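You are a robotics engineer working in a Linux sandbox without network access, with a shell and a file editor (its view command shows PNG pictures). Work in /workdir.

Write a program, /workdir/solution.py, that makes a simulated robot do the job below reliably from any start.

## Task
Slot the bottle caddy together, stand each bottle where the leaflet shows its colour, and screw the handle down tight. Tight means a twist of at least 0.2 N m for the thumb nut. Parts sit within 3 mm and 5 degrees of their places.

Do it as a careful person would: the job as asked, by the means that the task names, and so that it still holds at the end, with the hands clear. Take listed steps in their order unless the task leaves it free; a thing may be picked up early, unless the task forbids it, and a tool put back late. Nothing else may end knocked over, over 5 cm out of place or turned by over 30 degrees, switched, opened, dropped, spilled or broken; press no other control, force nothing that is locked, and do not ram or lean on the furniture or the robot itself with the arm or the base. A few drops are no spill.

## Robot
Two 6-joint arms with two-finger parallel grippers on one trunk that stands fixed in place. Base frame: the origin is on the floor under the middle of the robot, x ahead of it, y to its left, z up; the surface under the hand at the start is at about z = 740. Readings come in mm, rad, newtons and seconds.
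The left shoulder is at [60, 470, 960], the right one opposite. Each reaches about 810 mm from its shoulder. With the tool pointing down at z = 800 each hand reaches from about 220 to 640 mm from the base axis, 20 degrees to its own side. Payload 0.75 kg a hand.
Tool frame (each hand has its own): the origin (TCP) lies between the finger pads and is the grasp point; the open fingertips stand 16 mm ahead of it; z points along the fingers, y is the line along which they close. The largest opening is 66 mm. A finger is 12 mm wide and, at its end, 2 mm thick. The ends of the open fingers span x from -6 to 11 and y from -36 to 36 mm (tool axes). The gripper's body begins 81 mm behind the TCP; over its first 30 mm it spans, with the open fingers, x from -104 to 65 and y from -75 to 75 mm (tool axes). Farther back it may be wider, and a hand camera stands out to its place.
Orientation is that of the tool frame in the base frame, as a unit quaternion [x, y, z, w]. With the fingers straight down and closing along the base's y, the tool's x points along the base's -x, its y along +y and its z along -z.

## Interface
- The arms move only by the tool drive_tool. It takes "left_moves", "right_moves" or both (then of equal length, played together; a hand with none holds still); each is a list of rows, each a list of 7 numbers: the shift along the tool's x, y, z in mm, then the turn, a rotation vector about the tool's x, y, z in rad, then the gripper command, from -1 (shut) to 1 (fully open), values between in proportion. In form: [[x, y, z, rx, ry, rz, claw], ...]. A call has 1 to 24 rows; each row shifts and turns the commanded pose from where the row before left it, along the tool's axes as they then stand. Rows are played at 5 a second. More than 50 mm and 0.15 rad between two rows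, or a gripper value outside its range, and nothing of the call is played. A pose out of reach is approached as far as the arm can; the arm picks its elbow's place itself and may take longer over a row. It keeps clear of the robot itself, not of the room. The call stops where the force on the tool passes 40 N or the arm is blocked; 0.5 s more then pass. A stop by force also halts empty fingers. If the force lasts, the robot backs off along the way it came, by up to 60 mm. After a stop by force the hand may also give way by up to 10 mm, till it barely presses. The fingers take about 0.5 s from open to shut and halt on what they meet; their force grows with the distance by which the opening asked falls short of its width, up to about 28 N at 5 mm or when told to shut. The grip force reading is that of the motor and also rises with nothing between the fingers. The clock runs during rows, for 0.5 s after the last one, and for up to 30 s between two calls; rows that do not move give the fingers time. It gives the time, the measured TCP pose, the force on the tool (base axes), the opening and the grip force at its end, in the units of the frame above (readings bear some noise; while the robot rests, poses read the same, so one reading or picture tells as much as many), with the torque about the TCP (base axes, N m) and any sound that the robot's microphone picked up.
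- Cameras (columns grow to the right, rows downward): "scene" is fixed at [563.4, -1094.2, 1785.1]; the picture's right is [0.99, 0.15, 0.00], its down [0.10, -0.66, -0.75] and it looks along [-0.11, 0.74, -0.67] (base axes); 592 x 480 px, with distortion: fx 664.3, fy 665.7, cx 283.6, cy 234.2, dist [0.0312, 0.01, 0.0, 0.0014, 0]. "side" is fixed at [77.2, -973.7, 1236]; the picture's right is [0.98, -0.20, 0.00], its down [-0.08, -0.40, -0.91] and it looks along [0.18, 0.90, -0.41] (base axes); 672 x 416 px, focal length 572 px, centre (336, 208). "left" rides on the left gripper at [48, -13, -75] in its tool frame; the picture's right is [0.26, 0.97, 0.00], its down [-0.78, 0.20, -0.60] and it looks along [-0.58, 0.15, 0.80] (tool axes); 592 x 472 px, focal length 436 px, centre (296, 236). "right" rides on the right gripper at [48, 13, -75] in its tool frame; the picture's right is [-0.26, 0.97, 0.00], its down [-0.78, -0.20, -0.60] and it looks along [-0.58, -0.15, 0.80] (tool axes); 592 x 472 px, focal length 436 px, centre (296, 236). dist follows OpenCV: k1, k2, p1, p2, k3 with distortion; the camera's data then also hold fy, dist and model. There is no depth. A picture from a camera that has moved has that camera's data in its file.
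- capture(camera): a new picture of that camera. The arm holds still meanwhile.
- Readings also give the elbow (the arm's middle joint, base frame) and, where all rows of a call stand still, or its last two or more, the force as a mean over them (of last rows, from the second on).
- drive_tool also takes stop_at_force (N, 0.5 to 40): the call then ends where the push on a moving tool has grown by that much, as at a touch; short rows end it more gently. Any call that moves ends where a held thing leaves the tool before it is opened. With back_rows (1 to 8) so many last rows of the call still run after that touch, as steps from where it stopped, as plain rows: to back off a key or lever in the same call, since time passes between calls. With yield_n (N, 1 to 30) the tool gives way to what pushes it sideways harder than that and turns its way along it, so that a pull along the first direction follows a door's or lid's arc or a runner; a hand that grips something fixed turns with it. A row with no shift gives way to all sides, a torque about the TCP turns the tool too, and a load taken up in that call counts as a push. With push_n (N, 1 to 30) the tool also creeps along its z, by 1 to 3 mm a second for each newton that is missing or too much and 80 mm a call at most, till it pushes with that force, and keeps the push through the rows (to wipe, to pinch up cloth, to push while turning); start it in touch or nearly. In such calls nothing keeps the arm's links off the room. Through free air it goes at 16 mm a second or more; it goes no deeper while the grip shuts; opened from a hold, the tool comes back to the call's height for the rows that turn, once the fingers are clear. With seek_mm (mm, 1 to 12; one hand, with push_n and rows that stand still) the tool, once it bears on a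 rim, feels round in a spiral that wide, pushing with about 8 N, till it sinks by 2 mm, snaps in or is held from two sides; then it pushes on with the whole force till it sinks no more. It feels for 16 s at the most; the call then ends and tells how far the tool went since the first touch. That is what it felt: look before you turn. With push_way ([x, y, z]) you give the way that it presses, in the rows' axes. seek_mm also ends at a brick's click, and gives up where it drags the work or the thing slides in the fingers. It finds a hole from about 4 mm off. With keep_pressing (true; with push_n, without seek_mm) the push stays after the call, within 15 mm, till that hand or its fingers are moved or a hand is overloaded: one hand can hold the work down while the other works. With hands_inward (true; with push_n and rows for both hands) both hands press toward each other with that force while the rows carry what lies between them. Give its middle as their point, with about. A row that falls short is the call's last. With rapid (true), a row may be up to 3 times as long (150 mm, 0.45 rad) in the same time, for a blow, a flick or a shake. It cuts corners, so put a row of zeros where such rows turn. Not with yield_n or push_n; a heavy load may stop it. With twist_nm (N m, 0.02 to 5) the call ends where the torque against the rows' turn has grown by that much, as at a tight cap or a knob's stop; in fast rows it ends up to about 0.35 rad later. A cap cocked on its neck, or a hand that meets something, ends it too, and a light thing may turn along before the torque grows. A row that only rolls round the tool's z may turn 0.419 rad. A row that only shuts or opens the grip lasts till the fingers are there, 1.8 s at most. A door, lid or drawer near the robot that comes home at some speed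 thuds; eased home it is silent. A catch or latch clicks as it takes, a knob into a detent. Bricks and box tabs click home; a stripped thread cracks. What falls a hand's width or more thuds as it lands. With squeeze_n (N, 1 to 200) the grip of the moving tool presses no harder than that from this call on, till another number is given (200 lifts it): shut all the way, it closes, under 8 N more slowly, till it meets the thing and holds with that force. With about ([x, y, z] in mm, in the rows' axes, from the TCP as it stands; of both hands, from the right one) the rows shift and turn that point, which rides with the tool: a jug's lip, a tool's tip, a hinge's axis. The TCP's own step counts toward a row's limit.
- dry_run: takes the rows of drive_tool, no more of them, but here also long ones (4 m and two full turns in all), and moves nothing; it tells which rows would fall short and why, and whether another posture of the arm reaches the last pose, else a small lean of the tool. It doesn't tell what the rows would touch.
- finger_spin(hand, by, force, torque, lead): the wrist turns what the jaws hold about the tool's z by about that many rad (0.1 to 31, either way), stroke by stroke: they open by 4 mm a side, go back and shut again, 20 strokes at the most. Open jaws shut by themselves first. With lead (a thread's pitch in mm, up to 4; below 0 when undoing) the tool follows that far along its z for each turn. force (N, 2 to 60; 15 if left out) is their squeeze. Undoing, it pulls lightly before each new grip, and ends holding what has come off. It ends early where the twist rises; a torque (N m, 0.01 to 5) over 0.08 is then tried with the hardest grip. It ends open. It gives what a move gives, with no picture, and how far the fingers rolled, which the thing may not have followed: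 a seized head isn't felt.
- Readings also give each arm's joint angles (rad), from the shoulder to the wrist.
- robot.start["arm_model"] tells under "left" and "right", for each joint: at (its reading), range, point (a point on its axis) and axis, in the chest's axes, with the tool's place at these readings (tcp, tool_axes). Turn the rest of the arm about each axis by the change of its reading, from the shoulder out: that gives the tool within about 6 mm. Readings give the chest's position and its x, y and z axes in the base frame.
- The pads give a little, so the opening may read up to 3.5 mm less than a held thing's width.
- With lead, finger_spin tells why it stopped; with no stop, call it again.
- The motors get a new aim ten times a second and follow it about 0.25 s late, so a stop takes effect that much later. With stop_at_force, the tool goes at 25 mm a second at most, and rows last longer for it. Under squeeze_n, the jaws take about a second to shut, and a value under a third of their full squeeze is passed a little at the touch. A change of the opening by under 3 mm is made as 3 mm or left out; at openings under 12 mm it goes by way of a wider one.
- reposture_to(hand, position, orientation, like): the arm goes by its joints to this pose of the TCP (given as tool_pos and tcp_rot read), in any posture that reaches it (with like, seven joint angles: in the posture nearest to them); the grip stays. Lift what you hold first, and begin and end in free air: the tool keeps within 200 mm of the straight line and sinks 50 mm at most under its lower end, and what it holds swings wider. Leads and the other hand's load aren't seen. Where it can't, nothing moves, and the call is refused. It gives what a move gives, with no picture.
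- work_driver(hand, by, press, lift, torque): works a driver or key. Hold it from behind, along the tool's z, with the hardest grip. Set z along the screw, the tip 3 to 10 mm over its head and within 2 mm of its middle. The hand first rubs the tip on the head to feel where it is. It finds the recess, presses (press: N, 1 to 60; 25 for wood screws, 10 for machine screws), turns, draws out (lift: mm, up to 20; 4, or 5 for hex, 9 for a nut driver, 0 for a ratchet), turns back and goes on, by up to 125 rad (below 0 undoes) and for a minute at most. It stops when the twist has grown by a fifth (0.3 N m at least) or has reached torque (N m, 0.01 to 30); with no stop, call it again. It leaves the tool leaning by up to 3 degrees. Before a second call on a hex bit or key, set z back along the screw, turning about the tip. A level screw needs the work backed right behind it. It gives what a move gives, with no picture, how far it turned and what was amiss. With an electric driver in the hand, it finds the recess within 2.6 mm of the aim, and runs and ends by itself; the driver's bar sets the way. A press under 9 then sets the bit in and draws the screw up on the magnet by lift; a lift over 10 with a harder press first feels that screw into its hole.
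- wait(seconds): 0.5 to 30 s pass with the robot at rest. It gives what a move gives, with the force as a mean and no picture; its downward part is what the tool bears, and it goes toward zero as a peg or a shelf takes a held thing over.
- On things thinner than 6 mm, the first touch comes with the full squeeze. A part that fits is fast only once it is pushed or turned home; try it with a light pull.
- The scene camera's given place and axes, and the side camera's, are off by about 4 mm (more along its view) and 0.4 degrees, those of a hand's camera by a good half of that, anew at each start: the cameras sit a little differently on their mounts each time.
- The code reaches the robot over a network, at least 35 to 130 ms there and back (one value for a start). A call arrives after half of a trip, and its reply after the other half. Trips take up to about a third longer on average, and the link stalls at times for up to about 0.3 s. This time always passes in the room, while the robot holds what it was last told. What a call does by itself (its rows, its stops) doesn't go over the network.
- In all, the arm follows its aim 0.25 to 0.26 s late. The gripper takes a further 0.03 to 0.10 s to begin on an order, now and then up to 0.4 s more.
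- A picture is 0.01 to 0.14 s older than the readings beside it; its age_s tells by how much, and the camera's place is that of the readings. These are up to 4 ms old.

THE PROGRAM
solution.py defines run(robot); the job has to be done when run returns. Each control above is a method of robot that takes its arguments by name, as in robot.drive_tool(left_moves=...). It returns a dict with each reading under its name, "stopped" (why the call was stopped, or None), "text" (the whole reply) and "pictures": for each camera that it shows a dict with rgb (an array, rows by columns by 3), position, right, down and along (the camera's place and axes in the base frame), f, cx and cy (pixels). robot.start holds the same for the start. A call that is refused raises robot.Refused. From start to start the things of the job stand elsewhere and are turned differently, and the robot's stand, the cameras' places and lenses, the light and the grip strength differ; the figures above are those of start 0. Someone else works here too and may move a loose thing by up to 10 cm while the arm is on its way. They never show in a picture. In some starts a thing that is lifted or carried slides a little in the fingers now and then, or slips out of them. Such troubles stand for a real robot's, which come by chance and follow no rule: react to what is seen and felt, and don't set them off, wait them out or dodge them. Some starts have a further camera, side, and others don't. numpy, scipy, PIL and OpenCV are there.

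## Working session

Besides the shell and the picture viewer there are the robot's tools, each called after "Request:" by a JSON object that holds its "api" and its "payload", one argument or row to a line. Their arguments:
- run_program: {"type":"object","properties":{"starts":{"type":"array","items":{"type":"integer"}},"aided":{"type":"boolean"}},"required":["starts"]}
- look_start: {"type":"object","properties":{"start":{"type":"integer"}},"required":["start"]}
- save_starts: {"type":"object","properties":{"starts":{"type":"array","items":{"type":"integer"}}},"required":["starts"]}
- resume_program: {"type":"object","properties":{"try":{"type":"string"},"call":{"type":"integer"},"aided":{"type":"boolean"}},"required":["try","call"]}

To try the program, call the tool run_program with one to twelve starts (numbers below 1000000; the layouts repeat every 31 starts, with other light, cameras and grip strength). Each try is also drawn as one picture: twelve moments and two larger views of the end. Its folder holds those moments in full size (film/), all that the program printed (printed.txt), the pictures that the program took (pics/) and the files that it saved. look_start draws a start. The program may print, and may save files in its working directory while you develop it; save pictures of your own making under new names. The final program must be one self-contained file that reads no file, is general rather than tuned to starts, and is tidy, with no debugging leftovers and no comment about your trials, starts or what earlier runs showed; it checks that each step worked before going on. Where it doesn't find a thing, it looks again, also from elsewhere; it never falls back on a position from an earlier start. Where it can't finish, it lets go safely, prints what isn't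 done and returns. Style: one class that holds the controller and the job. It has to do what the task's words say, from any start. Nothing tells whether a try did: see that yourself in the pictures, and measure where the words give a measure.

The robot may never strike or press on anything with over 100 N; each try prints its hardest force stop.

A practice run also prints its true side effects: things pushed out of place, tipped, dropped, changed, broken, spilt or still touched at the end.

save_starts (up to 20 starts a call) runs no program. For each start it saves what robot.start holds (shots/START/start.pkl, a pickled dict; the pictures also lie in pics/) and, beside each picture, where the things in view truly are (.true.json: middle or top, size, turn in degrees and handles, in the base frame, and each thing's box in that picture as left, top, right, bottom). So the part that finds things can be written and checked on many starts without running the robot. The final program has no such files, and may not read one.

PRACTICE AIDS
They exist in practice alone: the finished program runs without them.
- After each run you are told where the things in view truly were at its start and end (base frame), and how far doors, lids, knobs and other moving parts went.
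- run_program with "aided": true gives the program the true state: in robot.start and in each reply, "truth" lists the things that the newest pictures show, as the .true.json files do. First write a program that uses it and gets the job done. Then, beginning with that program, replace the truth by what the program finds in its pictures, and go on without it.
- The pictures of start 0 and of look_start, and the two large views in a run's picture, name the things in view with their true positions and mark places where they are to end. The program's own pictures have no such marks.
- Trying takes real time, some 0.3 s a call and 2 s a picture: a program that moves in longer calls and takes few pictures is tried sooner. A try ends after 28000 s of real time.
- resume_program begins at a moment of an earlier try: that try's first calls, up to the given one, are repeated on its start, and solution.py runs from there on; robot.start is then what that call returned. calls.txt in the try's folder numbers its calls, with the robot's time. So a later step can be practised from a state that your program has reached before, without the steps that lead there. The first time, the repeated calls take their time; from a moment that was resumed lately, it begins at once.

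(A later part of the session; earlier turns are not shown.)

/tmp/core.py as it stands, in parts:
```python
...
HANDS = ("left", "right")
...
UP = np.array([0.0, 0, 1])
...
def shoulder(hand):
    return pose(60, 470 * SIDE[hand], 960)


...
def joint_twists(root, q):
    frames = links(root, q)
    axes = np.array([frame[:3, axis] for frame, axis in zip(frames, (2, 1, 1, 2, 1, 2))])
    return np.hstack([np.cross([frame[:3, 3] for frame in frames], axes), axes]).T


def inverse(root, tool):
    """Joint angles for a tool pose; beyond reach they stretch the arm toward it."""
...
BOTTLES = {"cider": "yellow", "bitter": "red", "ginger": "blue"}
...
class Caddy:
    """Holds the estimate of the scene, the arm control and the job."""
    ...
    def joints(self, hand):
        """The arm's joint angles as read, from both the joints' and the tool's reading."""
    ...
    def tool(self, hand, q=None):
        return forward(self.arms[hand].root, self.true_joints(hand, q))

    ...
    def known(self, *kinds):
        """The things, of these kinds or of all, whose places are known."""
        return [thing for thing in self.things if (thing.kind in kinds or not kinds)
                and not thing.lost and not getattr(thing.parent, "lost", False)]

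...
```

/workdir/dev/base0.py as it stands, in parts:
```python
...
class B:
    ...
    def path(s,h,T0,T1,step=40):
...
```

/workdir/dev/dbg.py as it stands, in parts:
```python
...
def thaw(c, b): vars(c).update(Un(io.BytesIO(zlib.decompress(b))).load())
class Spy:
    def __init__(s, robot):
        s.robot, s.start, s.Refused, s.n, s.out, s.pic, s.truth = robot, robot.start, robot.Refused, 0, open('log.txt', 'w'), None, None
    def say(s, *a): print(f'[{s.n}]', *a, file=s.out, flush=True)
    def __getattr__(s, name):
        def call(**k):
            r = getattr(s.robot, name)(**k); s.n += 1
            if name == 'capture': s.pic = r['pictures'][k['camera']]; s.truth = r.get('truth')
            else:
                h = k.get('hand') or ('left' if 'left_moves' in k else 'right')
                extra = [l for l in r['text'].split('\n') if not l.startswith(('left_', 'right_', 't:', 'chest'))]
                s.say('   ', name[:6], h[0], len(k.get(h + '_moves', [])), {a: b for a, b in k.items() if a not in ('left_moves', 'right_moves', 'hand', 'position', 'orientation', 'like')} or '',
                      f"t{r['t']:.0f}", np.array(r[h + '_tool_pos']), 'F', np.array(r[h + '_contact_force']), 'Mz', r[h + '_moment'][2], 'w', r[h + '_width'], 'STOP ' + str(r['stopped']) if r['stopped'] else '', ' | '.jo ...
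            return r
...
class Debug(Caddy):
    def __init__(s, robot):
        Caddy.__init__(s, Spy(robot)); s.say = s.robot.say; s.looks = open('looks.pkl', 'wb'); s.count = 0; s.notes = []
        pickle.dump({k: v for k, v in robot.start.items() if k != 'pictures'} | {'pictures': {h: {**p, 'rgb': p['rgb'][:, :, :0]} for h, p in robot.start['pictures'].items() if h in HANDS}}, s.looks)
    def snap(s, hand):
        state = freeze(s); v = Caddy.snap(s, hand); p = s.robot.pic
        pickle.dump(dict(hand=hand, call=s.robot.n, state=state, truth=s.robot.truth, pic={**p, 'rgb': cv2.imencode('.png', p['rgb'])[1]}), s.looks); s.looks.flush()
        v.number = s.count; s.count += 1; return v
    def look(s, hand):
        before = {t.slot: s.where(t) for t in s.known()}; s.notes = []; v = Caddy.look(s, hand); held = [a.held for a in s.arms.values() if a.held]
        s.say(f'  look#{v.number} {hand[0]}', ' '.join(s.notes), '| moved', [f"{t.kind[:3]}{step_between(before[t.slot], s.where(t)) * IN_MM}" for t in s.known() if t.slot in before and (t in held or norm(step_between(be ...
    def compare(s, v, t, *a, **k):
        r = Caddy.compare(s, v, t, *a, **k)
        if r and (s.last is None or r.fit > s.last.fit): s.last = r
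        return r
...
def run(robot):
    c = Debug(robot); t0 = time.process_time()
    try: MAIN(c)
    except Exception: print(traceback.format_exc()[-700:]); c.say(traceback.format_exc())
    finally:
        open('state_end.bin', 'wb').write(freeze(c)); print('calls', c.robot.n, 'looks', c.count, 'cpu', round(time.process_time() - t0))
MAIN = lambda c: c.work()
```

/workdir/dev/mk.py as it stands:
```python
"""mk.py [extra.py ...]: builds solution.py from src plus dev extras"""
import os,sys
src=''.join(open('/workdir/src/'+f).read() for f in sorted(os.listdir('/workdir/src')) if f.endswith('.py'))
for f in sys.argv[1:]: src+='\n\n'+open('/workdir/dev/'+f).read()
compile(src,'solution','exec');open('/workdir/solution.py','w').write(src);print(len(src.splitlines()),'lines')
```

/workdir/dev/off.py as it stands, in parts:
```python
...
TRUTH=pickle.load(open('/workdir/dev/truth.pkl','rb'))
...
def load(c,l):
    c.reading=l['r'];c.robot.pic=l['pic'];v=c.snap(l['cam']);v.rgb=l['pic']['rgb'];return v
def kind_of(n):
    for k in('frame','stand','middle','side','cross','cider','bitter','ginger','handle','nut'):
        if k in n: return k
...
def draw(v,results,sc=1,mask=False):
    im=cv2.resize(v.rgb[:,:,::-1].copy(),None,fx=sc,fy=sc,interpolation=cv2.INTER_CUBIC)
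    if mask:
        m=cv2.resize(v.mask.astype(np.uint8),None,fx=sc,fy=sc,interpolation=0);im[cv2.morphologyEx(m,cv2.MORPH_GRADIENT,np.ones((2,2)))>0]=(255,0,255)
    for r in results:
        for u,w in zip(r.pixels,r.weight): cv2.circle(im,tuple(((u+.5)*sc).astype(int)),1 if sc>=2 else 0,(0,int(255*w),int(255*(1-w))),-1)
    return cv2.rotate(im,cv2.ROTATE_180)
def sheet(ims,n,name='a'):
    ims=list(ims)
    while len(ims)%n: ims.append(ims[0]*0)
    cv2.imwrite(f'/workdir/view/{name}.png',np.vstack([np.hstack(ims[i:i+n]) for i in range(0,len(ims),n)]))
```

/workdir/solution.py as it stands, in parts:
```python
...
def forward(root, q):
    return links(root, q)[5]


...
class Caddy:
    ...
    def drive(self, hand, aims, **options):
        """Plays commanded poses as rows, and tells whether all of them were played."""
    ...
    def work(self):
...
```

```bash
cd /workdir/runs; sed -n '/MAKE_WORK/,$p' 016_start4/log.txt | sed 's/[a-z]* joints allow a turn about.*\]//' | cut -c1-260 | head -75
```

```text
[32] MAKE_WORKPLACE
[32] PARK ginger[493.7 -99.9 740. ]  
[32] PICK ginger114 right lean15 cost1 at[493.7 -99.9]
[33]     drive_ r 2  t76 [ 420.  -381.  1061.2] F [2.8 0.4 1. ] Mz -0.01 w 47.9  
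[34]     drive_ r 11  t79 [ 484.1 -101.3  938.2] F [-1.5 -1.7  0.5] Mz -0.03 w 47.9  
[35]   look#14 r fra93/88 cid68/60 gin58/79 | moved []
[36]     drive_ r 9  t82 [493.7 -92.6 882.4] F [-3.2 -3.1  0.4] Mz 0.0 w 47.9  
[37]     drive_ r 2  t83 [494.  -92.3 882.4] F [-4.1 -3.2  1.3] Mz 0.01 w 27.2  
[38]     drive_ r 7  t85 [492.6 -93.6 908.8] F [ 0.8  0.6 -6.6] Mz -0.03 w 27.2  
[38] pick -> True
[38] DELIVER right ginger[ 580. -220.  740.] 
[39]   look#15 r gin50/90 fra94/88 cid69/60 | moved ['gin[-1.9 -1.8  1.3 -2.   1.9  0. ]']
[40]     drive_ r 9  t88 [ 583.8 -214.4  916.4] F [-1.  -0.5 -4.6] Mz -0.01 w 27.2  
[41]     drive_ r 6  t90 [ 582.6 -215.2  895.1] F [ 0.8  0.1 -3.2] Mz 0.02 w 27.2  
[42]   look#16 r gin56/87 cid53/60 | moved ['gin[ 0.8 -0.3  0.1 -0.  -0.  -0.1]']
[42]   misfit ginger h12 [1.8 0.3] tilt 0.3
[43]     drive_ r 5  t92 [ 582.9 -214.8  882.6] F [ 0.1 -0.3  0.2] Mz 0.01 w 27.2  
[44]   look#17 r gin52/88 cid51/60 | moved ['gin[-0.2 -0.6 -0.2 -0.7  0.2  0. ]']
[44]   misfit ginger h0 [ 1.8 -0.6] tilt 0.4
[45]     drive_ r 2  t94 [ 583.  -214.8  882.6] F [-0.5  0.1  1.4] Mz 0.01 w 48.2  
[46]     drive_ r 7  t96 [ 583.9 -214.5  922.5] F [ 0.7  0.6 -2.4] Mz 0.0 w 48.2  
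[47]   look#18 r cid58/60 gin58/74 | moved []
[47] deliver -> True
[47] PARK ginger[ 316.1 -102.   740.7]  
[47] PICK ginger132 left lean25 cost2 at[ 316.1 -102. ]
[48]     drive_ r 14  t101 [ 254.8 -444.4 1104.4] F [3.1 0.1 1.8] Mz 0.01 w 48.2  
[49]     drive_ l 2  t102 [ 249.4  449.6 1100.5] F [ 1.5 -1.   1.1] Mz 0.02 w 47.9  
[50]     drive_ l 19  t106 [308.2 -77.3 926.8] F [-1.   2.4  0.8] Mz 0.04 w 47.9  
[51]   look#19 l cid83/60 bit67/90 cid76/88 bit62/83 gin57/78 nut61/87 | moved []
[52]     drive_ l 9  t109 [320.9 -94.2 877.6] F [-2.   4.1 -0.1] Mz 0.01 w 47.9  
[53]     drive_ l 2  t110 [321.  -94.7 877.7] F [-2.6  5.7  0.6] Mz 0.03 w 27.2  
[54]     drive_ l 7  t112 [320.4 -92.7 904. ] F [ 0.4 -1.7 -6. ] Mz -0.01 w 27.2  
[54] pick -> True
[54] DELIVER left ginger[560. 340. 740.] 
[55]   look#20 l gin57/88 cid82/60 bit70/70 cid74/88 bit70/79 nut60/89 | moved ['gin[-1.9  1.2  1.2  1.4  2.   0. ]']
[56]     drive_ l 11  t116 [ 279.1   -4.9 1081.8] F [ 2.2 -5.1 -2.4] Mz 0.0 w 27.2  
[57]     drive_ l 20  t121 [ 558.5  344.6 1083.8] F [ 5.3 -1.7 -2.7] Mz 0.03 w 26.9  
[58]     drive_ l 10  t124 [559.8 346.5 916.2] F [ 0.3 -0.9 -3.9] Mz 0.01 w 26.9  
[59]     drive_ l 6  t126 [559.4 345.5 894.3] F [ 1.  -1.  -2.4] Mz -0.01 w 26.9  
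[60]   look#21 l !gin44/66 | moved ['gin[-0. -0.  0. -0.  0.  0.]']
[60]   misfit ginger h12 [0.4 1.5] tilt 0.2
[61]     drive_ l 5  t128 [561.1 345.8 882.2] F [-0.2  0.5  3.3] Mz -0.05 w 26.9  
[62]   look#22 l gin55/69 | moved ['gin[ 0.6  0.5  1.4 -0.6 -1.   0. ]']
[62]   misfit ginger h0 [3.4 2.7] tilt 1.1
[63]     drive_ l 5  t130 [560.3 345.2 890.9] F [ 0.2 -0.5 -6.7] Mz -0.03 w 26.9  
[64]   look#23 l gin53/68 | moved ['gin[ 0.2  0.1  0.2  0.  -0.3  0. ]']
[64]   misfit ginger h12 [ 0.4 -0.3] tilt 0.3
[65]     drive_ l 5  t132 [562.9 345.3 882. ] F [-2.1 -0.1  5.1] Mz 0.06 w 26.9  
[66]   look#24 l gin54/66 | moved ['gin[-0.1  0.6 -0.   0.1 -0.2  0. ]']
[66]   misfit ginger h0 [3.6 2.7] tilt 0.8
[67]     drive_ l 5  t134 [561.5 344.2 890.6] F [ 1.4 -0.4 -6.3] Mz -0.06 w 26.9  
[68]   look#25 l gin57/69 | moved ['gin[-0.1  0.4  0.2  0.7  0.3  0. ]']
[68]   misfit ginger h12 [ 1.8 -0.3] tilt 0.4
[69]     drive_ l 5  t136 [562.2 345.7 881.9] F [-1.9 -0.2  2.7] Mz 0.05 w 26.9  
[70]   look#26 l gin56/66 | moved ['gin[ 0.4 -0.6 -0.2 -0.7 -0.4  0. ]']
[70]   misfit ginger h0 [3.4 2.6] tilt 1.0
[71]     drive_ l 5  t138 [561.9 345.6 890.9] F [-0.1 -0.5 -6.4] Mz -0.05 w 26.9  
[72]   look#27 l gin56/68 | moved ['gin[ 0.1 -0.1  0.2 -0.2 -0.2  0. ]']
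[72]   misfit ginger h12 [ 1.1 -0.1] tilt 0.4
[73]     drive_ l 5  t140 [563.2 345.1 882.2] F [-2.4 -0.5  4. ] Mz -0.02 w 26.9  
[74]   look#28 l gin56/70 | moved ['gin[-1.9  3.2  0.2  2.8  1.7  0. ]']
[74]   misfit ginger h0 [1.6 3.4] tilt 1.1
[75]     drive_ l 5  t142 [561.5 347.1 890.2] F [ 4.  -1.6 -5.6] Mz 0.0 w 26.9  
[76]   look#29 l gin54/68 | moved ['gin[ 0.1 -0.   0.  -0.  -0.1 -0. ]']
[76]   misfit ginger h12 [ 0.8 -0.6] tilt 0.3
[77]     drive_ l 5  t144 [560.8 346.7 881.7] F [-2.5  1.1  3.2] Mz 0.05 w 26.9  
[78]   look#30 l gin51/67 | moved ['gin[ 0.3 -0.1 -0.1 -0.5 -0.4  0. ]']
[78]   misfit ginger h0 [2.  2.8] tilt 0.9
[79]     drive_ l 5  t146 [560.7 347.  891.2] F [ 0.4 -0.1 -5.8] Mz -0.01 w 26.9  
[80]   look#31 l gin58/69 | moved ['gin[-0.9  1.2  0.1  1.3  0.9 -0. ]']
[80]   misfit ginger h12 [2.5 0.3] tilt 0.9
[81]     drive_ l 3  t147 [560.2 345.7 891. ] F [ 4.2 -0.6 -4.4] Mz 0.01 w 26.9  
[82]   look#32 l gin53/70 | moved ['gin[ 0.1 -0.2  0.1 -0.1 -0.1 -0. ]']
[82]   misfit ginger h12 [0.4 0.1] tilt 0.1
[83]     drive_ l 5  t149 [561.9 345.2 881.9] F [-1.6 -0.1  2.6] Mz 0.07 w 26.9  
```

```bash
cd /workdir/dev; cat > lk.py <<'EOF'
from off import *
exec(open('/workdir/dev/dbg.py').read());np.set_printoptions(precision=2)
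class Stub:
    Refused=KeyError
    def capture(s,camera): return {'pictures':{camera:s.pic}}
def looks(run):
    f=open(glob.glob(f'/workdir/runs/{run}*/looks.pkl')[0],'rb');out=[]
    try:
        while 1: out.append(pickle.load(f))
    except (EOFError,pickle.UnpicklingError): pass
    r=Stub();r.start=out[0];return r,out[1:]
def at(r,l):
    c=Caddy(r);thaw(c,l['state'] if isinstance(l,dict) else open(l,'rb').read())
    if isinstance(l,dict): r.pic={**l['pic'],'rgb':cv2.imdecode(l['pic']['rgb'],1)}
    return c
def show(r,l,sc=1,learn=True):
    c=at(r,l);v=c.look(l['hand']) if learn else c.snap(l['hand']);v.rgb=r.pic['rgb']
    return c,draw(v,[x for x in (c.compare(v,t) for t in c.known() if t.kind!='leaflet') if x],sc)
EOF
cat > t1.py <<'EOF'
from lk import *
for run,idx in (('016_start2',range(28,36)),('016_start4',range(14,25))):
    r,L=looks(run)
    for i in idx:
        c=at(r,L[i]);h=L[i]['hand'];a=c.arms[h];q=c.joints(h);cmd=inverse(shoulder(h),a.aim)
        print(i,h[0],bool(a.held),'q',q,'q-cmd',((q-cmd)*1000).round(),'q-goal',((q-a.goal)*1000).round(),'lag',(a.lag*1000).round(),'way',a.way.round(0),'J',(joint_twists(shoulder(h),q).T@np.r_[UP,np.cross(c.tool(h)[:3,3],UP)]).round())
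c=at(*(lambda r,L:(r,'/workdir/runs/016_start2/state_end.bin'))(*looks('016_start2')));print(c.joints('left'),c.reading['text'])
EOF
python t1.py
```

```text
28 l False q [-1.13  0.46  1.36  0.06  1.06 -0.4 ] q-cmd [ 2. 20. -9. -4. 16.  4.] q-goal [ -3.  18. -26.  -2.  12.  -7.] lag [  2.   6. -13.  -1.   6.   5.] way [-1.  1. -1.  1. -1. -1.] J [   0. -528. -341.   14.  -50.    1.]
29 l True q [-1.11  0.52  1.35  0.06  1.02 -0.39] q-cmd [-2. 49. 19.  3. -4. -8.] q-goal [-1. 10.  8.  1. -1. -9.] lag [ 1.  8. -2.  0.  1. -1.] way [ 1. -1. -1. -1.  1.  1.] J [   0. -535. -335.   14.  -48.    1.]
30 l True q [-0.3   0.54  1.37  0.04  0.96 -0.35] q-cmd [ -2.  11.   9. -10.   0.   6.] q-goal [-0. -1.  2. -6. -1.  2.] lag [-0.  6.  7. -6. -3.  3.] way [ 1.  1.  1.  0. -1. -1.] J [   0. -540. -334.    9.  -51.    1.]
31 l True q [-0.3   0.55  1.36  0.05  0.97 -0.35] q-cmd [-1. 14. 21. -1. -4.  5.] q-goal [ 0.  2. -3.  5.  2.  0.] lag [ 0.  7.  6. -4. -2.  3.] way [ 1.  1. -1.  0.  1. -1.] J [   0. -540. -333.   11.  -49.    1.]
32 l True q [-0.3   0.56  1.38  0.05  0.93 -0.36] q-cmd [ 0. 10.  5. -6.  8.  6.] q-goal [ 1. -3. -2. -0.  5.  0.] lag [ 0.  7.  6. -4. -2.  3.] way [ 1.  1.  1.  1. -1. -1.] J [   0. -540. -330.   10.  -50.    1.]
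33 l False q [-0.3   0.51  1.32  0.05  1.02 -0.35] q-cmd [-1. 33. 18. -3. -4.  4.] q-goal [  0. -10.  -5.  -1.   2.   4.] lag [ 0.  2.  3. -4. -1.  5.] way [ 1. -1. -1. -1.  1.  1.] J [   0. -542. -344.   10.  -54.    1.]
34 l False q [-1.21  0.63  1.18 -0.12  0.7   0.14] q-cmd [ 0.  7. 12. -2. 12.  4.] q-goal [ -2.   1. -11.  -1.  11.   3.] lag [-0. -1.  1. -4.  2.  5.] way [-1.  1. -1. -1. -1.  1.] J [   0. -632. -407.  -13. -115.    2.]
35 l True q [-1.22  0.79  0.99 -0.11  0.77  0.11] q-cmd [ 1. 72. 26.  3. -3. -1.] q-goal [-1. 28. 10.  5.  1. -6.] lag [ 1. 14.  4.  2.  1. -0.] way [-1. -1. -1.  1.  1. -1.] J [   0. -659. -403.  -11. -109.    2.]
14 r False q [ 0.7   0.57  1.18  0.05  1.12 -0.1 ] q-cmd [ 1.  3. 18. -5.  2.  7.] q-goal [ 4. -1.  1. -6. -4.  8.] lag [ 0. -3.  0. -1. -0.  0.] way [ 1.  1. -1.  1. -1. -1.] J [   0. -558. -346.    4.  -51.   -1.]
15 r True q [ 0.7   0.66  1.11  0.06  1.12 -0.1 ] q-cmd [-1. 54. 17.  4.  7. -7.] q-goal [-0. 17. -0.  4. 10. -3.] lag [ 0.  7.  1.  3.  6. -4.] way [ 1. -1. -1.  1.  1.  1.] J [   0. -569. -339.    6.  -44.   -1.]
16 r True q [ 0.44  0.66  1.17  0.06  1.01 -0.1 ] q-cmd [ 1. 10. 10. -3. -2.  5.] q-goal [ -1.  -5.   9.  -2. -10.   6.] lag [-0.  6.  5.  0. -1.  2.] way [-1.  1.  1.  1. -1. -0.] J [   0. -577. -346.    5.  -56.   -1.]
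17 r True q [ 0.44  0.67  1.18  0.06  0.98 -0.11] q-cmd [-1.  9.  3. -3.  6.  1.] q-goal [-2. -3. -3. -2.  3. -2.] lag [-0.  6.  5.  0. -1.  2.] way [-1.  1.  1.  1. -1. -1.] J [   0. -577. -343.    5.  -55.   -1.]
18 r False q [ 0.44  0.64  1.11  0.05  1.09 -0.11] q-cmd [ 1. 43.  9. -2.  6.  1.] q-goal [ -0.  -2. -13.  -2.  11.  -2.] lag [-1.  5. -2. -1.  4.  1.] way [-1. -1. -1. -0.  1. -0.] J [   0. -578. -352.    5.  -56.   -1.]
19 l False q [-1.17  0.63  1.13  0.08  0.96 -0.11] q-cmd [-2.  6. 16.  1.  6. -3.] q-goal [ 0.  3. -0. -1.  0. -3.] lag [-4. -2. -1.  4.  2. -1.] way [-1.  1. -1.  1. -1.  0.] J [   0. -605. -379.    9.  -84.   -2.]
20 l True q [-1.16  0.74  1.01  0.07  0.99 -0.09] q-cmd [-1. 53. 23.  3.  0. -3.] q-goal [ 3. 12.  7. -3.  1.  0.] lag [-2.  5.  3.  3.  4. -0.] way [ 1. -1. -1. -1.  1.  1.] J [   0. -624. -377.    8.  -82.   -2.]
21 l True q [-0.3   0.38  1.68  0.25  0.66 -0.41] q-cmd [-0. 11.  3. -7. 13.  8.] q-goal [ 2. -1. -5. -9.  6. 10.] lag [ 0.  6.  4. -0.  6.  1.] way [ 1.  1.  1.  1. -1. -1.] J [   0. -517. -349.   22.  -80.   -2.]
22 l True q [-0.3   0.4   1.7   0.27  0.62 -0.43] q-cmd [ 1.  8. -2. -6. 11. 15.] q-goal [ 2. -4. -7. -4.  1. 12.] lag [ 0.  6.  4. -0.  6.  1.] way [ 1.  1.  1.  1. -1. -1.] J [   0. -519. -346.   22.  -81.   -3.]
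23 l True q [-0.3   0.4   1.67  0.24  0.67 -0.41] q-cmd [-4. 43. 19.  8.  6. -9.] q-goal [-3.  2. -2.  6.  4. -7.] lag [-1.  7.  3.  3.  8. -3.] way [ 1. -1. -1. -1.  1.  1.] J [   0. -518. -348.   22.  -78.   -2.]
24 l True q [-0.3   0.41  1.69  0.25  0.63 -0.41] q-cmd [-2.  5.  1.  4.  9.  3.] q-goal [ 0. -9. -3.  3. -3.  3.] lag [-1.  7.  3.  3.  8. -3.] way [ 1.  1.  1.  1. -1. -1.] J [   0. -521. -346.   21.  -81.   -2.]
[-1.17  0.79  1.01 -0.07  0.82  0.05] t: 177.1
left_tool_pos: [305.0, -128.8, 888.1]
left_tcp_rot: [0.539, 0.801, -0.164, 0.202]
left_contact_force: [-0.2, -1.2, -3.6]
left_moment: [0.03, -0.01, 0.01]
left_width: 27.2
left_grip_force: 32.7
left_joint angles: [1.166, 0.791, 0.0, 1.009, 0.073, 0.822, -0.054]
left_elbow: [161.1, 236.0, 1129.1]
right_tool_pos: [245.0, -443.7, 1100.8]
right_tcp_rot: [0.015, 0.999, 0.036, -0.018]
right_contact_force: [-0.3, -0.4, -0.4]
right_moment: [0.02, -0.01, 0.01]
right_width: 65.9
right_grip_force: 0.1
right_joint angles: [0.061, -0.539, 0.0, 1.937, 0.077, 1.775, 0.103]
right_elbow: [-43.1, -476.1, 1247.9]
left joints allow a turn about the tool's z of: [2.967, -3.142]
chest position: [0.1, -0.0, 959.9]
chest axes: [[1.0, 0.0, 0.0], [0.0, 1.0, 0.0], [0.0, 0.0, 1.0]]
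stops so far: 1
stopped in row 5 (left hand): the arm was blocked; the commanded pose is now the measured one
```

View /workdir/runs/016_start2/film.png

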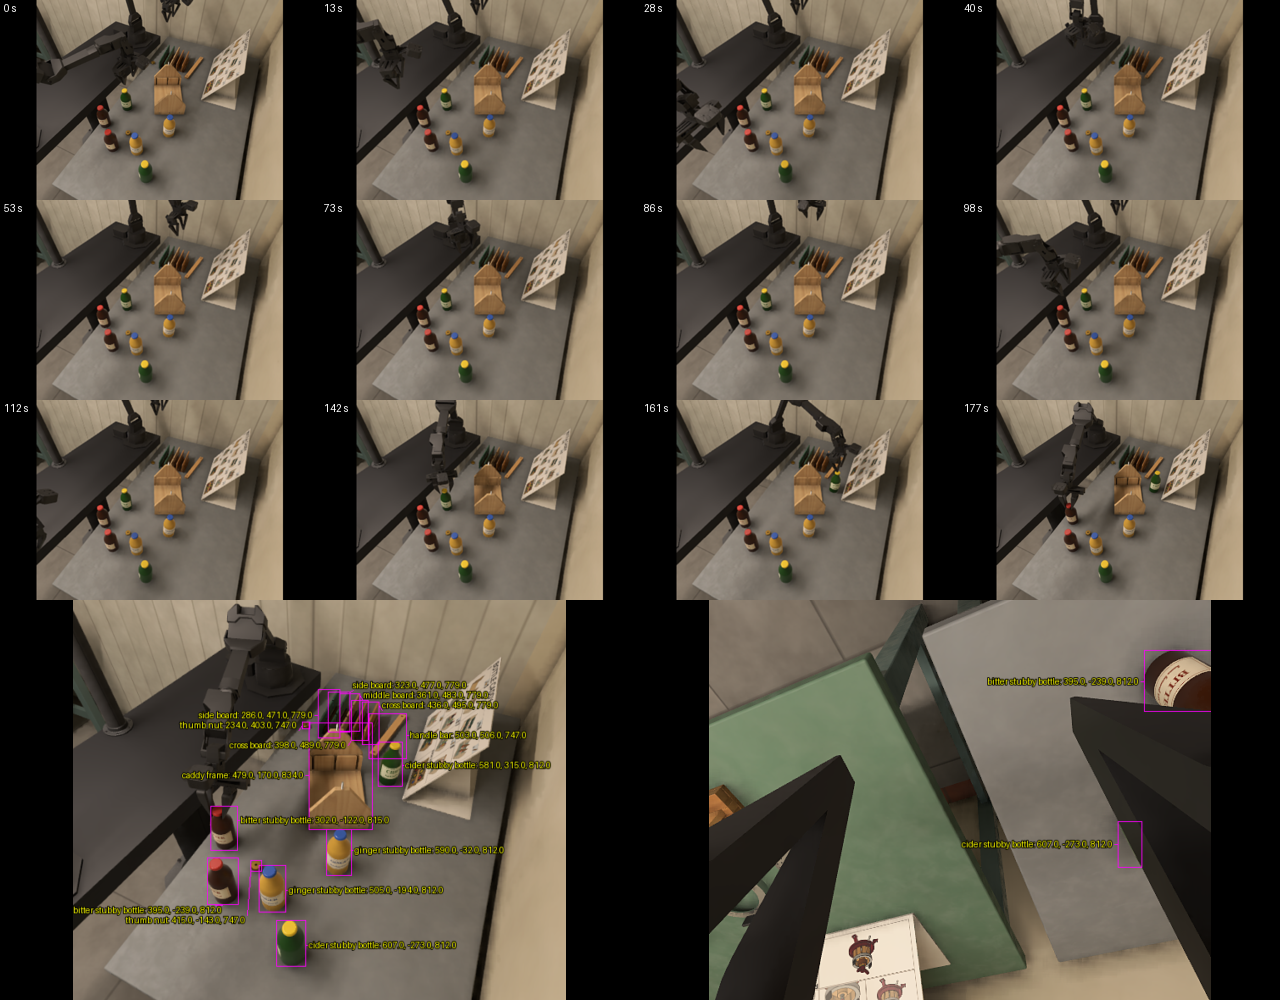

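```bash
cd /workdir/dev; cat > res.py <<'EOF'
"""res.py run (lookindex|statefile) main.py|code : builds solution.py that resumes from a frozen state"""
import sys,glob,pickle,base64,zlib,subprocess,os
d=glob.glob(f'/workdir/runs/{sys.argv[1]}*')[0];f=open(d+'/looks.pkl','rb');start=pickle.load(f)
if sys.argv[2].isdigit():
    for i in range(int(sys.argv[2])+1): l=pickle.load(f)
    state,call=l['state'],l['call']-1
else:
    n=glob.glob(d+f'/state_{sys.argv[2]}*')[0];state=open(n,'rb').read();call=int(os.path.basename(n).split('_')[1])
code=open(sys.argv[3]).read() if sys.argv[3].endswith('.py') else 'def GO(c):\n    '+sys.argv[3].replace('\\n','\n    ')
start.pop('truth',None)
open('/workdir/dev/m_res.py','w').write(f"RESUME=({base64.b64encode(pickle.dumps(start))!r},{base64.b64encode(state)!r},{call})\n{code}\nMAIN=GO\n")
subprocess.run(['python','/workdir/dev/mk.py','dbg.py','m_res.py']);print('resume',os.path.basename(d),'call',call)
EOF
python - <<'EOF'
import re
s=open('dbg.py').read()
s=s.replace("""        Caddy.__init__(s, Spy(robot)); s.say""","""        robot = Spy(robot)
        if RESUME: now = robot.start; robot.start = pickle.loads(base64.b64decode(RESUME[0])); robot.n = RESUME[2]
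        Caddy.__init__(s, robot)
        if RESUME: thaw(s, base64.b64decode(RESUME[1])); s.reading = {**s.reading, **now}
        s.say""")
s=s.replace("MAIN = lambda c: c.work()","MAIN = lambda c: c.work()\nRESUME = None")
s=s.replace("if not l.startswith(('left_', 'right_', 't:', 'chest'))","if not l.startswith(('left_', 'right_', 't:', 'chest', 'left joints', 'right joints', 'stops so', 'stopped in'))")
s=s.replace("    except Exception: print(traceback.format_exc()[-700:]); c.say(traceback.format_exc())","    except Exception as e: t = '/'.join(f'{f.name}:{f.lineno}' for f in traceback.extract_tb(e.__traceback__)[2:] if f.name != 'method') + ' ' + repr(e); print(t); c.say(t)")
# joint log for the friction model
s=s.replace("    def snap(s, hand):","""    def drive(s, hand, aims, **k):
        q0 = s.joints(hand); ok = Caddy.drive(s, hand, aims, **k); a = s.arms[hand]
        with open('moves.pkl', 'ab') as f: pickle.dump(dict(call=s.robot.n, hand=hand, q0=q0, q=s.joints(hand), cmd=np.array([inverse(shoulder(hand), x) for x in aims]), goal=a.goal, way=a.way, lag=a.lag, held=a.held and a.held.kind, ok=ok, F=s.reading[hand + '_contact_force'], push=s.pushing), f)
        return ok
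    pushing = 'claw'
    def follow(s, hand, path, push=None, **k):
        s.pushing = push; r = Caddy.follow(s, hand, path, push, **k); s.pushing = 'claw'; return r
    def snap(s, hand):""")
open('dbg.py','w').write(s)
EOF
cat > p_lift.py <<'EOF'
def GO(c):
    h='left';a=c.arms[h]
    def rep(t): q=c.joints(h);print(t,(q*1000).round()[1:3],((q-inverse(shoulder(h),a.aim))*1000).round()[[1,2,4]],np.array(c.reading[h+'_tool_pos']),c.reading[h+'_contact_force'],round(c.reading['t'],1),c.reading['stopped'])
    rep('0')
    for k in range(6):
        q=inverse(shoulder(h),a.aim);q[1]-=.015;c.drive(h,[forward(shoulder(h),q)]*2);rep('up')
    for k in range(3):
        q=inverse(shoulder(h),a.aim);q[2]+=.04;q[1]-=.03;c.drive(h,[forward(shoulder(h),q)]*2);rep('in')
EOF
python res.py 016_start2 35 p_lift.py
```

```text
1789 lines
resume 016_start2 call 86
```

Request:
{"api": "resume_program", "payload": {
  "try": "016_start2",
  "call": 86
}}

```text
start 2: the program ran to its end; ended at 184 s after 9 calls; force stops 0; side effects: hb stubby bitter is still touched; picture: runs/017_start2/film.png
truly, at the start (base frame, mm): caddy frame middle [479.0, 170.0, 834.0], turned -59.0 degrees; side board middle [286.0, 471.0, 779.0], turned -81.0 degrees; side board middle [323.0, 477.0, 779.0], turned -81.0 degrees; middle board middle [361.0, 483.0, 779.0], turned -81.0 degrees; cross board middle [398.0, 489.0, 779.0], turned -81.0 degrees; cross board middle [436.0, 495.0, 779.0], turned -81.0 degrees; bitter stubby bottle middle [277.0, -155.0, 812.0], turned -8.0 degrees; bitter stubby bottle middle [395.0, -239.0, 812.0], turned -18.0 degrees; cider stubby bottle middle [607.0, -273.0, 812.0], turned -109.0 degrees; cider stubby bottle middle [310.0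, -7.0, 812.0], turned 5.0 degrees; ginger stubby bottle middle [505.0, -194.0, 812.0], turned 7.0 degrees; ginger stubby bottle middle [590.0, -32.0, 812.0], turned 40.0 degrees; handle bar middle [503.0, 506.0, 747.0], turned -92.0 degrees; thumb nut middle [234.0, 403.0, 747.0], turned 140.0 degrees; thumb nut middle [415.0, -143.0, 747.0], turned -121.0 degrees; board stand middle [361.0, 483.0, 751.0], turned -81.0 degrees
truly, at the end (base frame, mm): caddy frame middle [479.0, 170.0, 834.0], turned -59.0 degrees; side board middle [286.0, 471.0, 779.0], turned -81.0 degrees; side board middle [323.0, 477.0, 779.0], turned -81.0 degrees; middle board middle [361.0, 483.0, 779.0], turned -81.0 degrees; cross board middle [398.0, 489.0, 779.0], turned -81.0 degrees; cross board middle [436.0, 495.0, 779.0], turned -81.0 degrees; bitter stubby bottle middle [265.0, -124.0, 826.0], turned -8.0 degrees; bitter stubby bottle middle [395.0, -239.0, 812.0], turned -18.0 degrees; cider stubby bottle middle [607.0, -273.0, 812.0], turned -109.0 degrees; cider stubby bottle middle [581.0, 315.0, 812.0], turned 50.0 degrees; ginger stubby bottle middle [505.0, -194.0, 812.0], turned 7.0 degrees; ginger stubby bottle middle [590.0, -32.0, 812.0], turned 40.0 degrees; handle bar middle [503.0, 506.0, 747.0], turned -92.0 degrees; thumb nut middle [234.0, 403.0, 747.0], turned 140.0 degrees; thumb nut middle [415.0, -143.0, 747.0], turned -121.0 degrees
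0 [793. 992.] [72. 26. -3.] [ 275.  -154.   899.5] [1.3, -3.8, -6.7] 174.3 None
up [792. 986.] [87. 20.  8.] [ 274.6 -154.2  901. ] [4.1, -11.3, -7.6] 175.6 None
up [792. 986.] [102.  20.   9.] [ 274.5 -154.1  900.9] [5.3, -13.5, -7.9] 176.9 None
up [792. 986.] [117.  20.   3.] [ 274.9 -155.   901.7] [5.5, -14.9, -9.0] 177.9 None
up [792. 983.] [132.  16.   8.] [ 275.3 -154.7  902.1] [4.9, -14.0, -11.0] 179.0 None
up [793. 983.] [ 0. -0.  0.] [ 275.  -155.1  901.8] [-0.9, -0.9, -3.9] 180.0 stopped in row 2 (left hand): the arm was blocked; the commanded pose is now the measured one
up [793. 986.] [15.  3.  0.] [ 274.9 -154.1  900.7] [1.2, -2.2, -4.4] 181.1 None
in [ 787. 1016.] [40. -8.  3.] [ 272.4 -147.4  891.9] [2.8, -6.6, -5.1] 182.1 None
in [ 754. 1058.] [36. -6.  5.] [ 269.6 -139.7  896.8] [2.4, -7.0, -5.6] 183.2 None
in [ 720. 1106.] [33.  3. -2.] [ 267.  -131.8  900. ] [1.8, -6.3, -5.3] 184.4 None
calls 95 looks 0 cpu 0
```

```bash
cd /workdir/dev; cat > t2.py <<'EOF'
from off import *
for s in range(31):
    out=[]
    for t in TRUTH[s]:
        k=kind_of(t['name'])
        if k in BOTTLES and t['centre'][1]>-600:
            r=min(norm(np.array(t['centre'][:2])-shoulder(h)[:2,3]) for h in HANDS)
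            if r>600: out.append(f"{k[:3]}{r:.0f}")
    h=[t for t in TRUTH[s] if 'handle' in t['name']][0]
    print(s,*out,'| han',round(norm(np.array(h['centre'][:2])-shoulder('left')[:2,3])),'nuts',[round(min(norm(np.array(t['centre'][:2])-shoulder(h)[:2,3]) for h in HANDS)) for t in TRUTH[s] if 'nut' in t['name'] and t['centre'][1]>-600])
EOF
python t2.py
```

```text
0 | han 538 nuts [499, 412]
1 | han 508 nuts [608, 434]
2 gin688 | han 444 nuts [186, 483]
3 gin669 | han 423 nuts [640, 479]
4 cid685 | han 403 nuts [425, 357]
5 cid638 | han 642 nuts [446, 394]
6 | han 562 nuts [458, 533]
7 | han 526 nuts [421, 646]
8 | han 395 nuts [433, 642]
9 | han 650 nuts [342, 507]
10 bit601 | han 677 nuts [518, 472]
11 cid653 | han 455 nuts [413, 708]
12 | han 486 nuts [290, 245]
13 | han 640 nuts [693, 458]
14 bit685 gin683 | han 555 nuts [529, 503]
15 cid695 | han 627 nuts [606, 563]
16 | han 547 nuts [454, 481]
17 | han 441 nuts [421, 530]
18 | han 638 nuts [552, 583]
19 | han 580 nuts [278, 456]
20 bit662 | han 598 nuts [598, 439]
21 | han 524 nuts [378, 346]
22 bit714 cid605 gin605 gin674 | han 474 nuts [635, 377]
23 bit680 cid603 | han 522 nuts [547, 605]
24 | han 495 nuts [380, 544]
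25 bit603 | han 505 nuts [592, 476]
26 | han 652 nuts [419, 473]
27 bit606 cid705 | han 629 nuts [366, 271]
28 bit617 | han 617 nuts [504, 517]
29 bit688 | han 548 nuts [703, 438]
30 | han 560 nuts [440, 427]
```

```bash
cd /workdir/dev; cat > t3.py <<'EOF'
from lk import *
ims=[]
for a in sys.argv[1:]:
    run,idx=a.split(':');r,L=looks(run)
    for i in eval(f'[{idx}]'):
        im=show(r,L[i])[1];cv2.putText(im,f"{i}{L[i]['hand'][0]}",(5,20),0,.7,(255,255,0),2);ims.append(im)
sheet(ims,3 if len(ims)>4 else 2)
EOF
python t3.py 016_start2:28,29,32,35 016_start4:21,22
```

```text
(no output)
```

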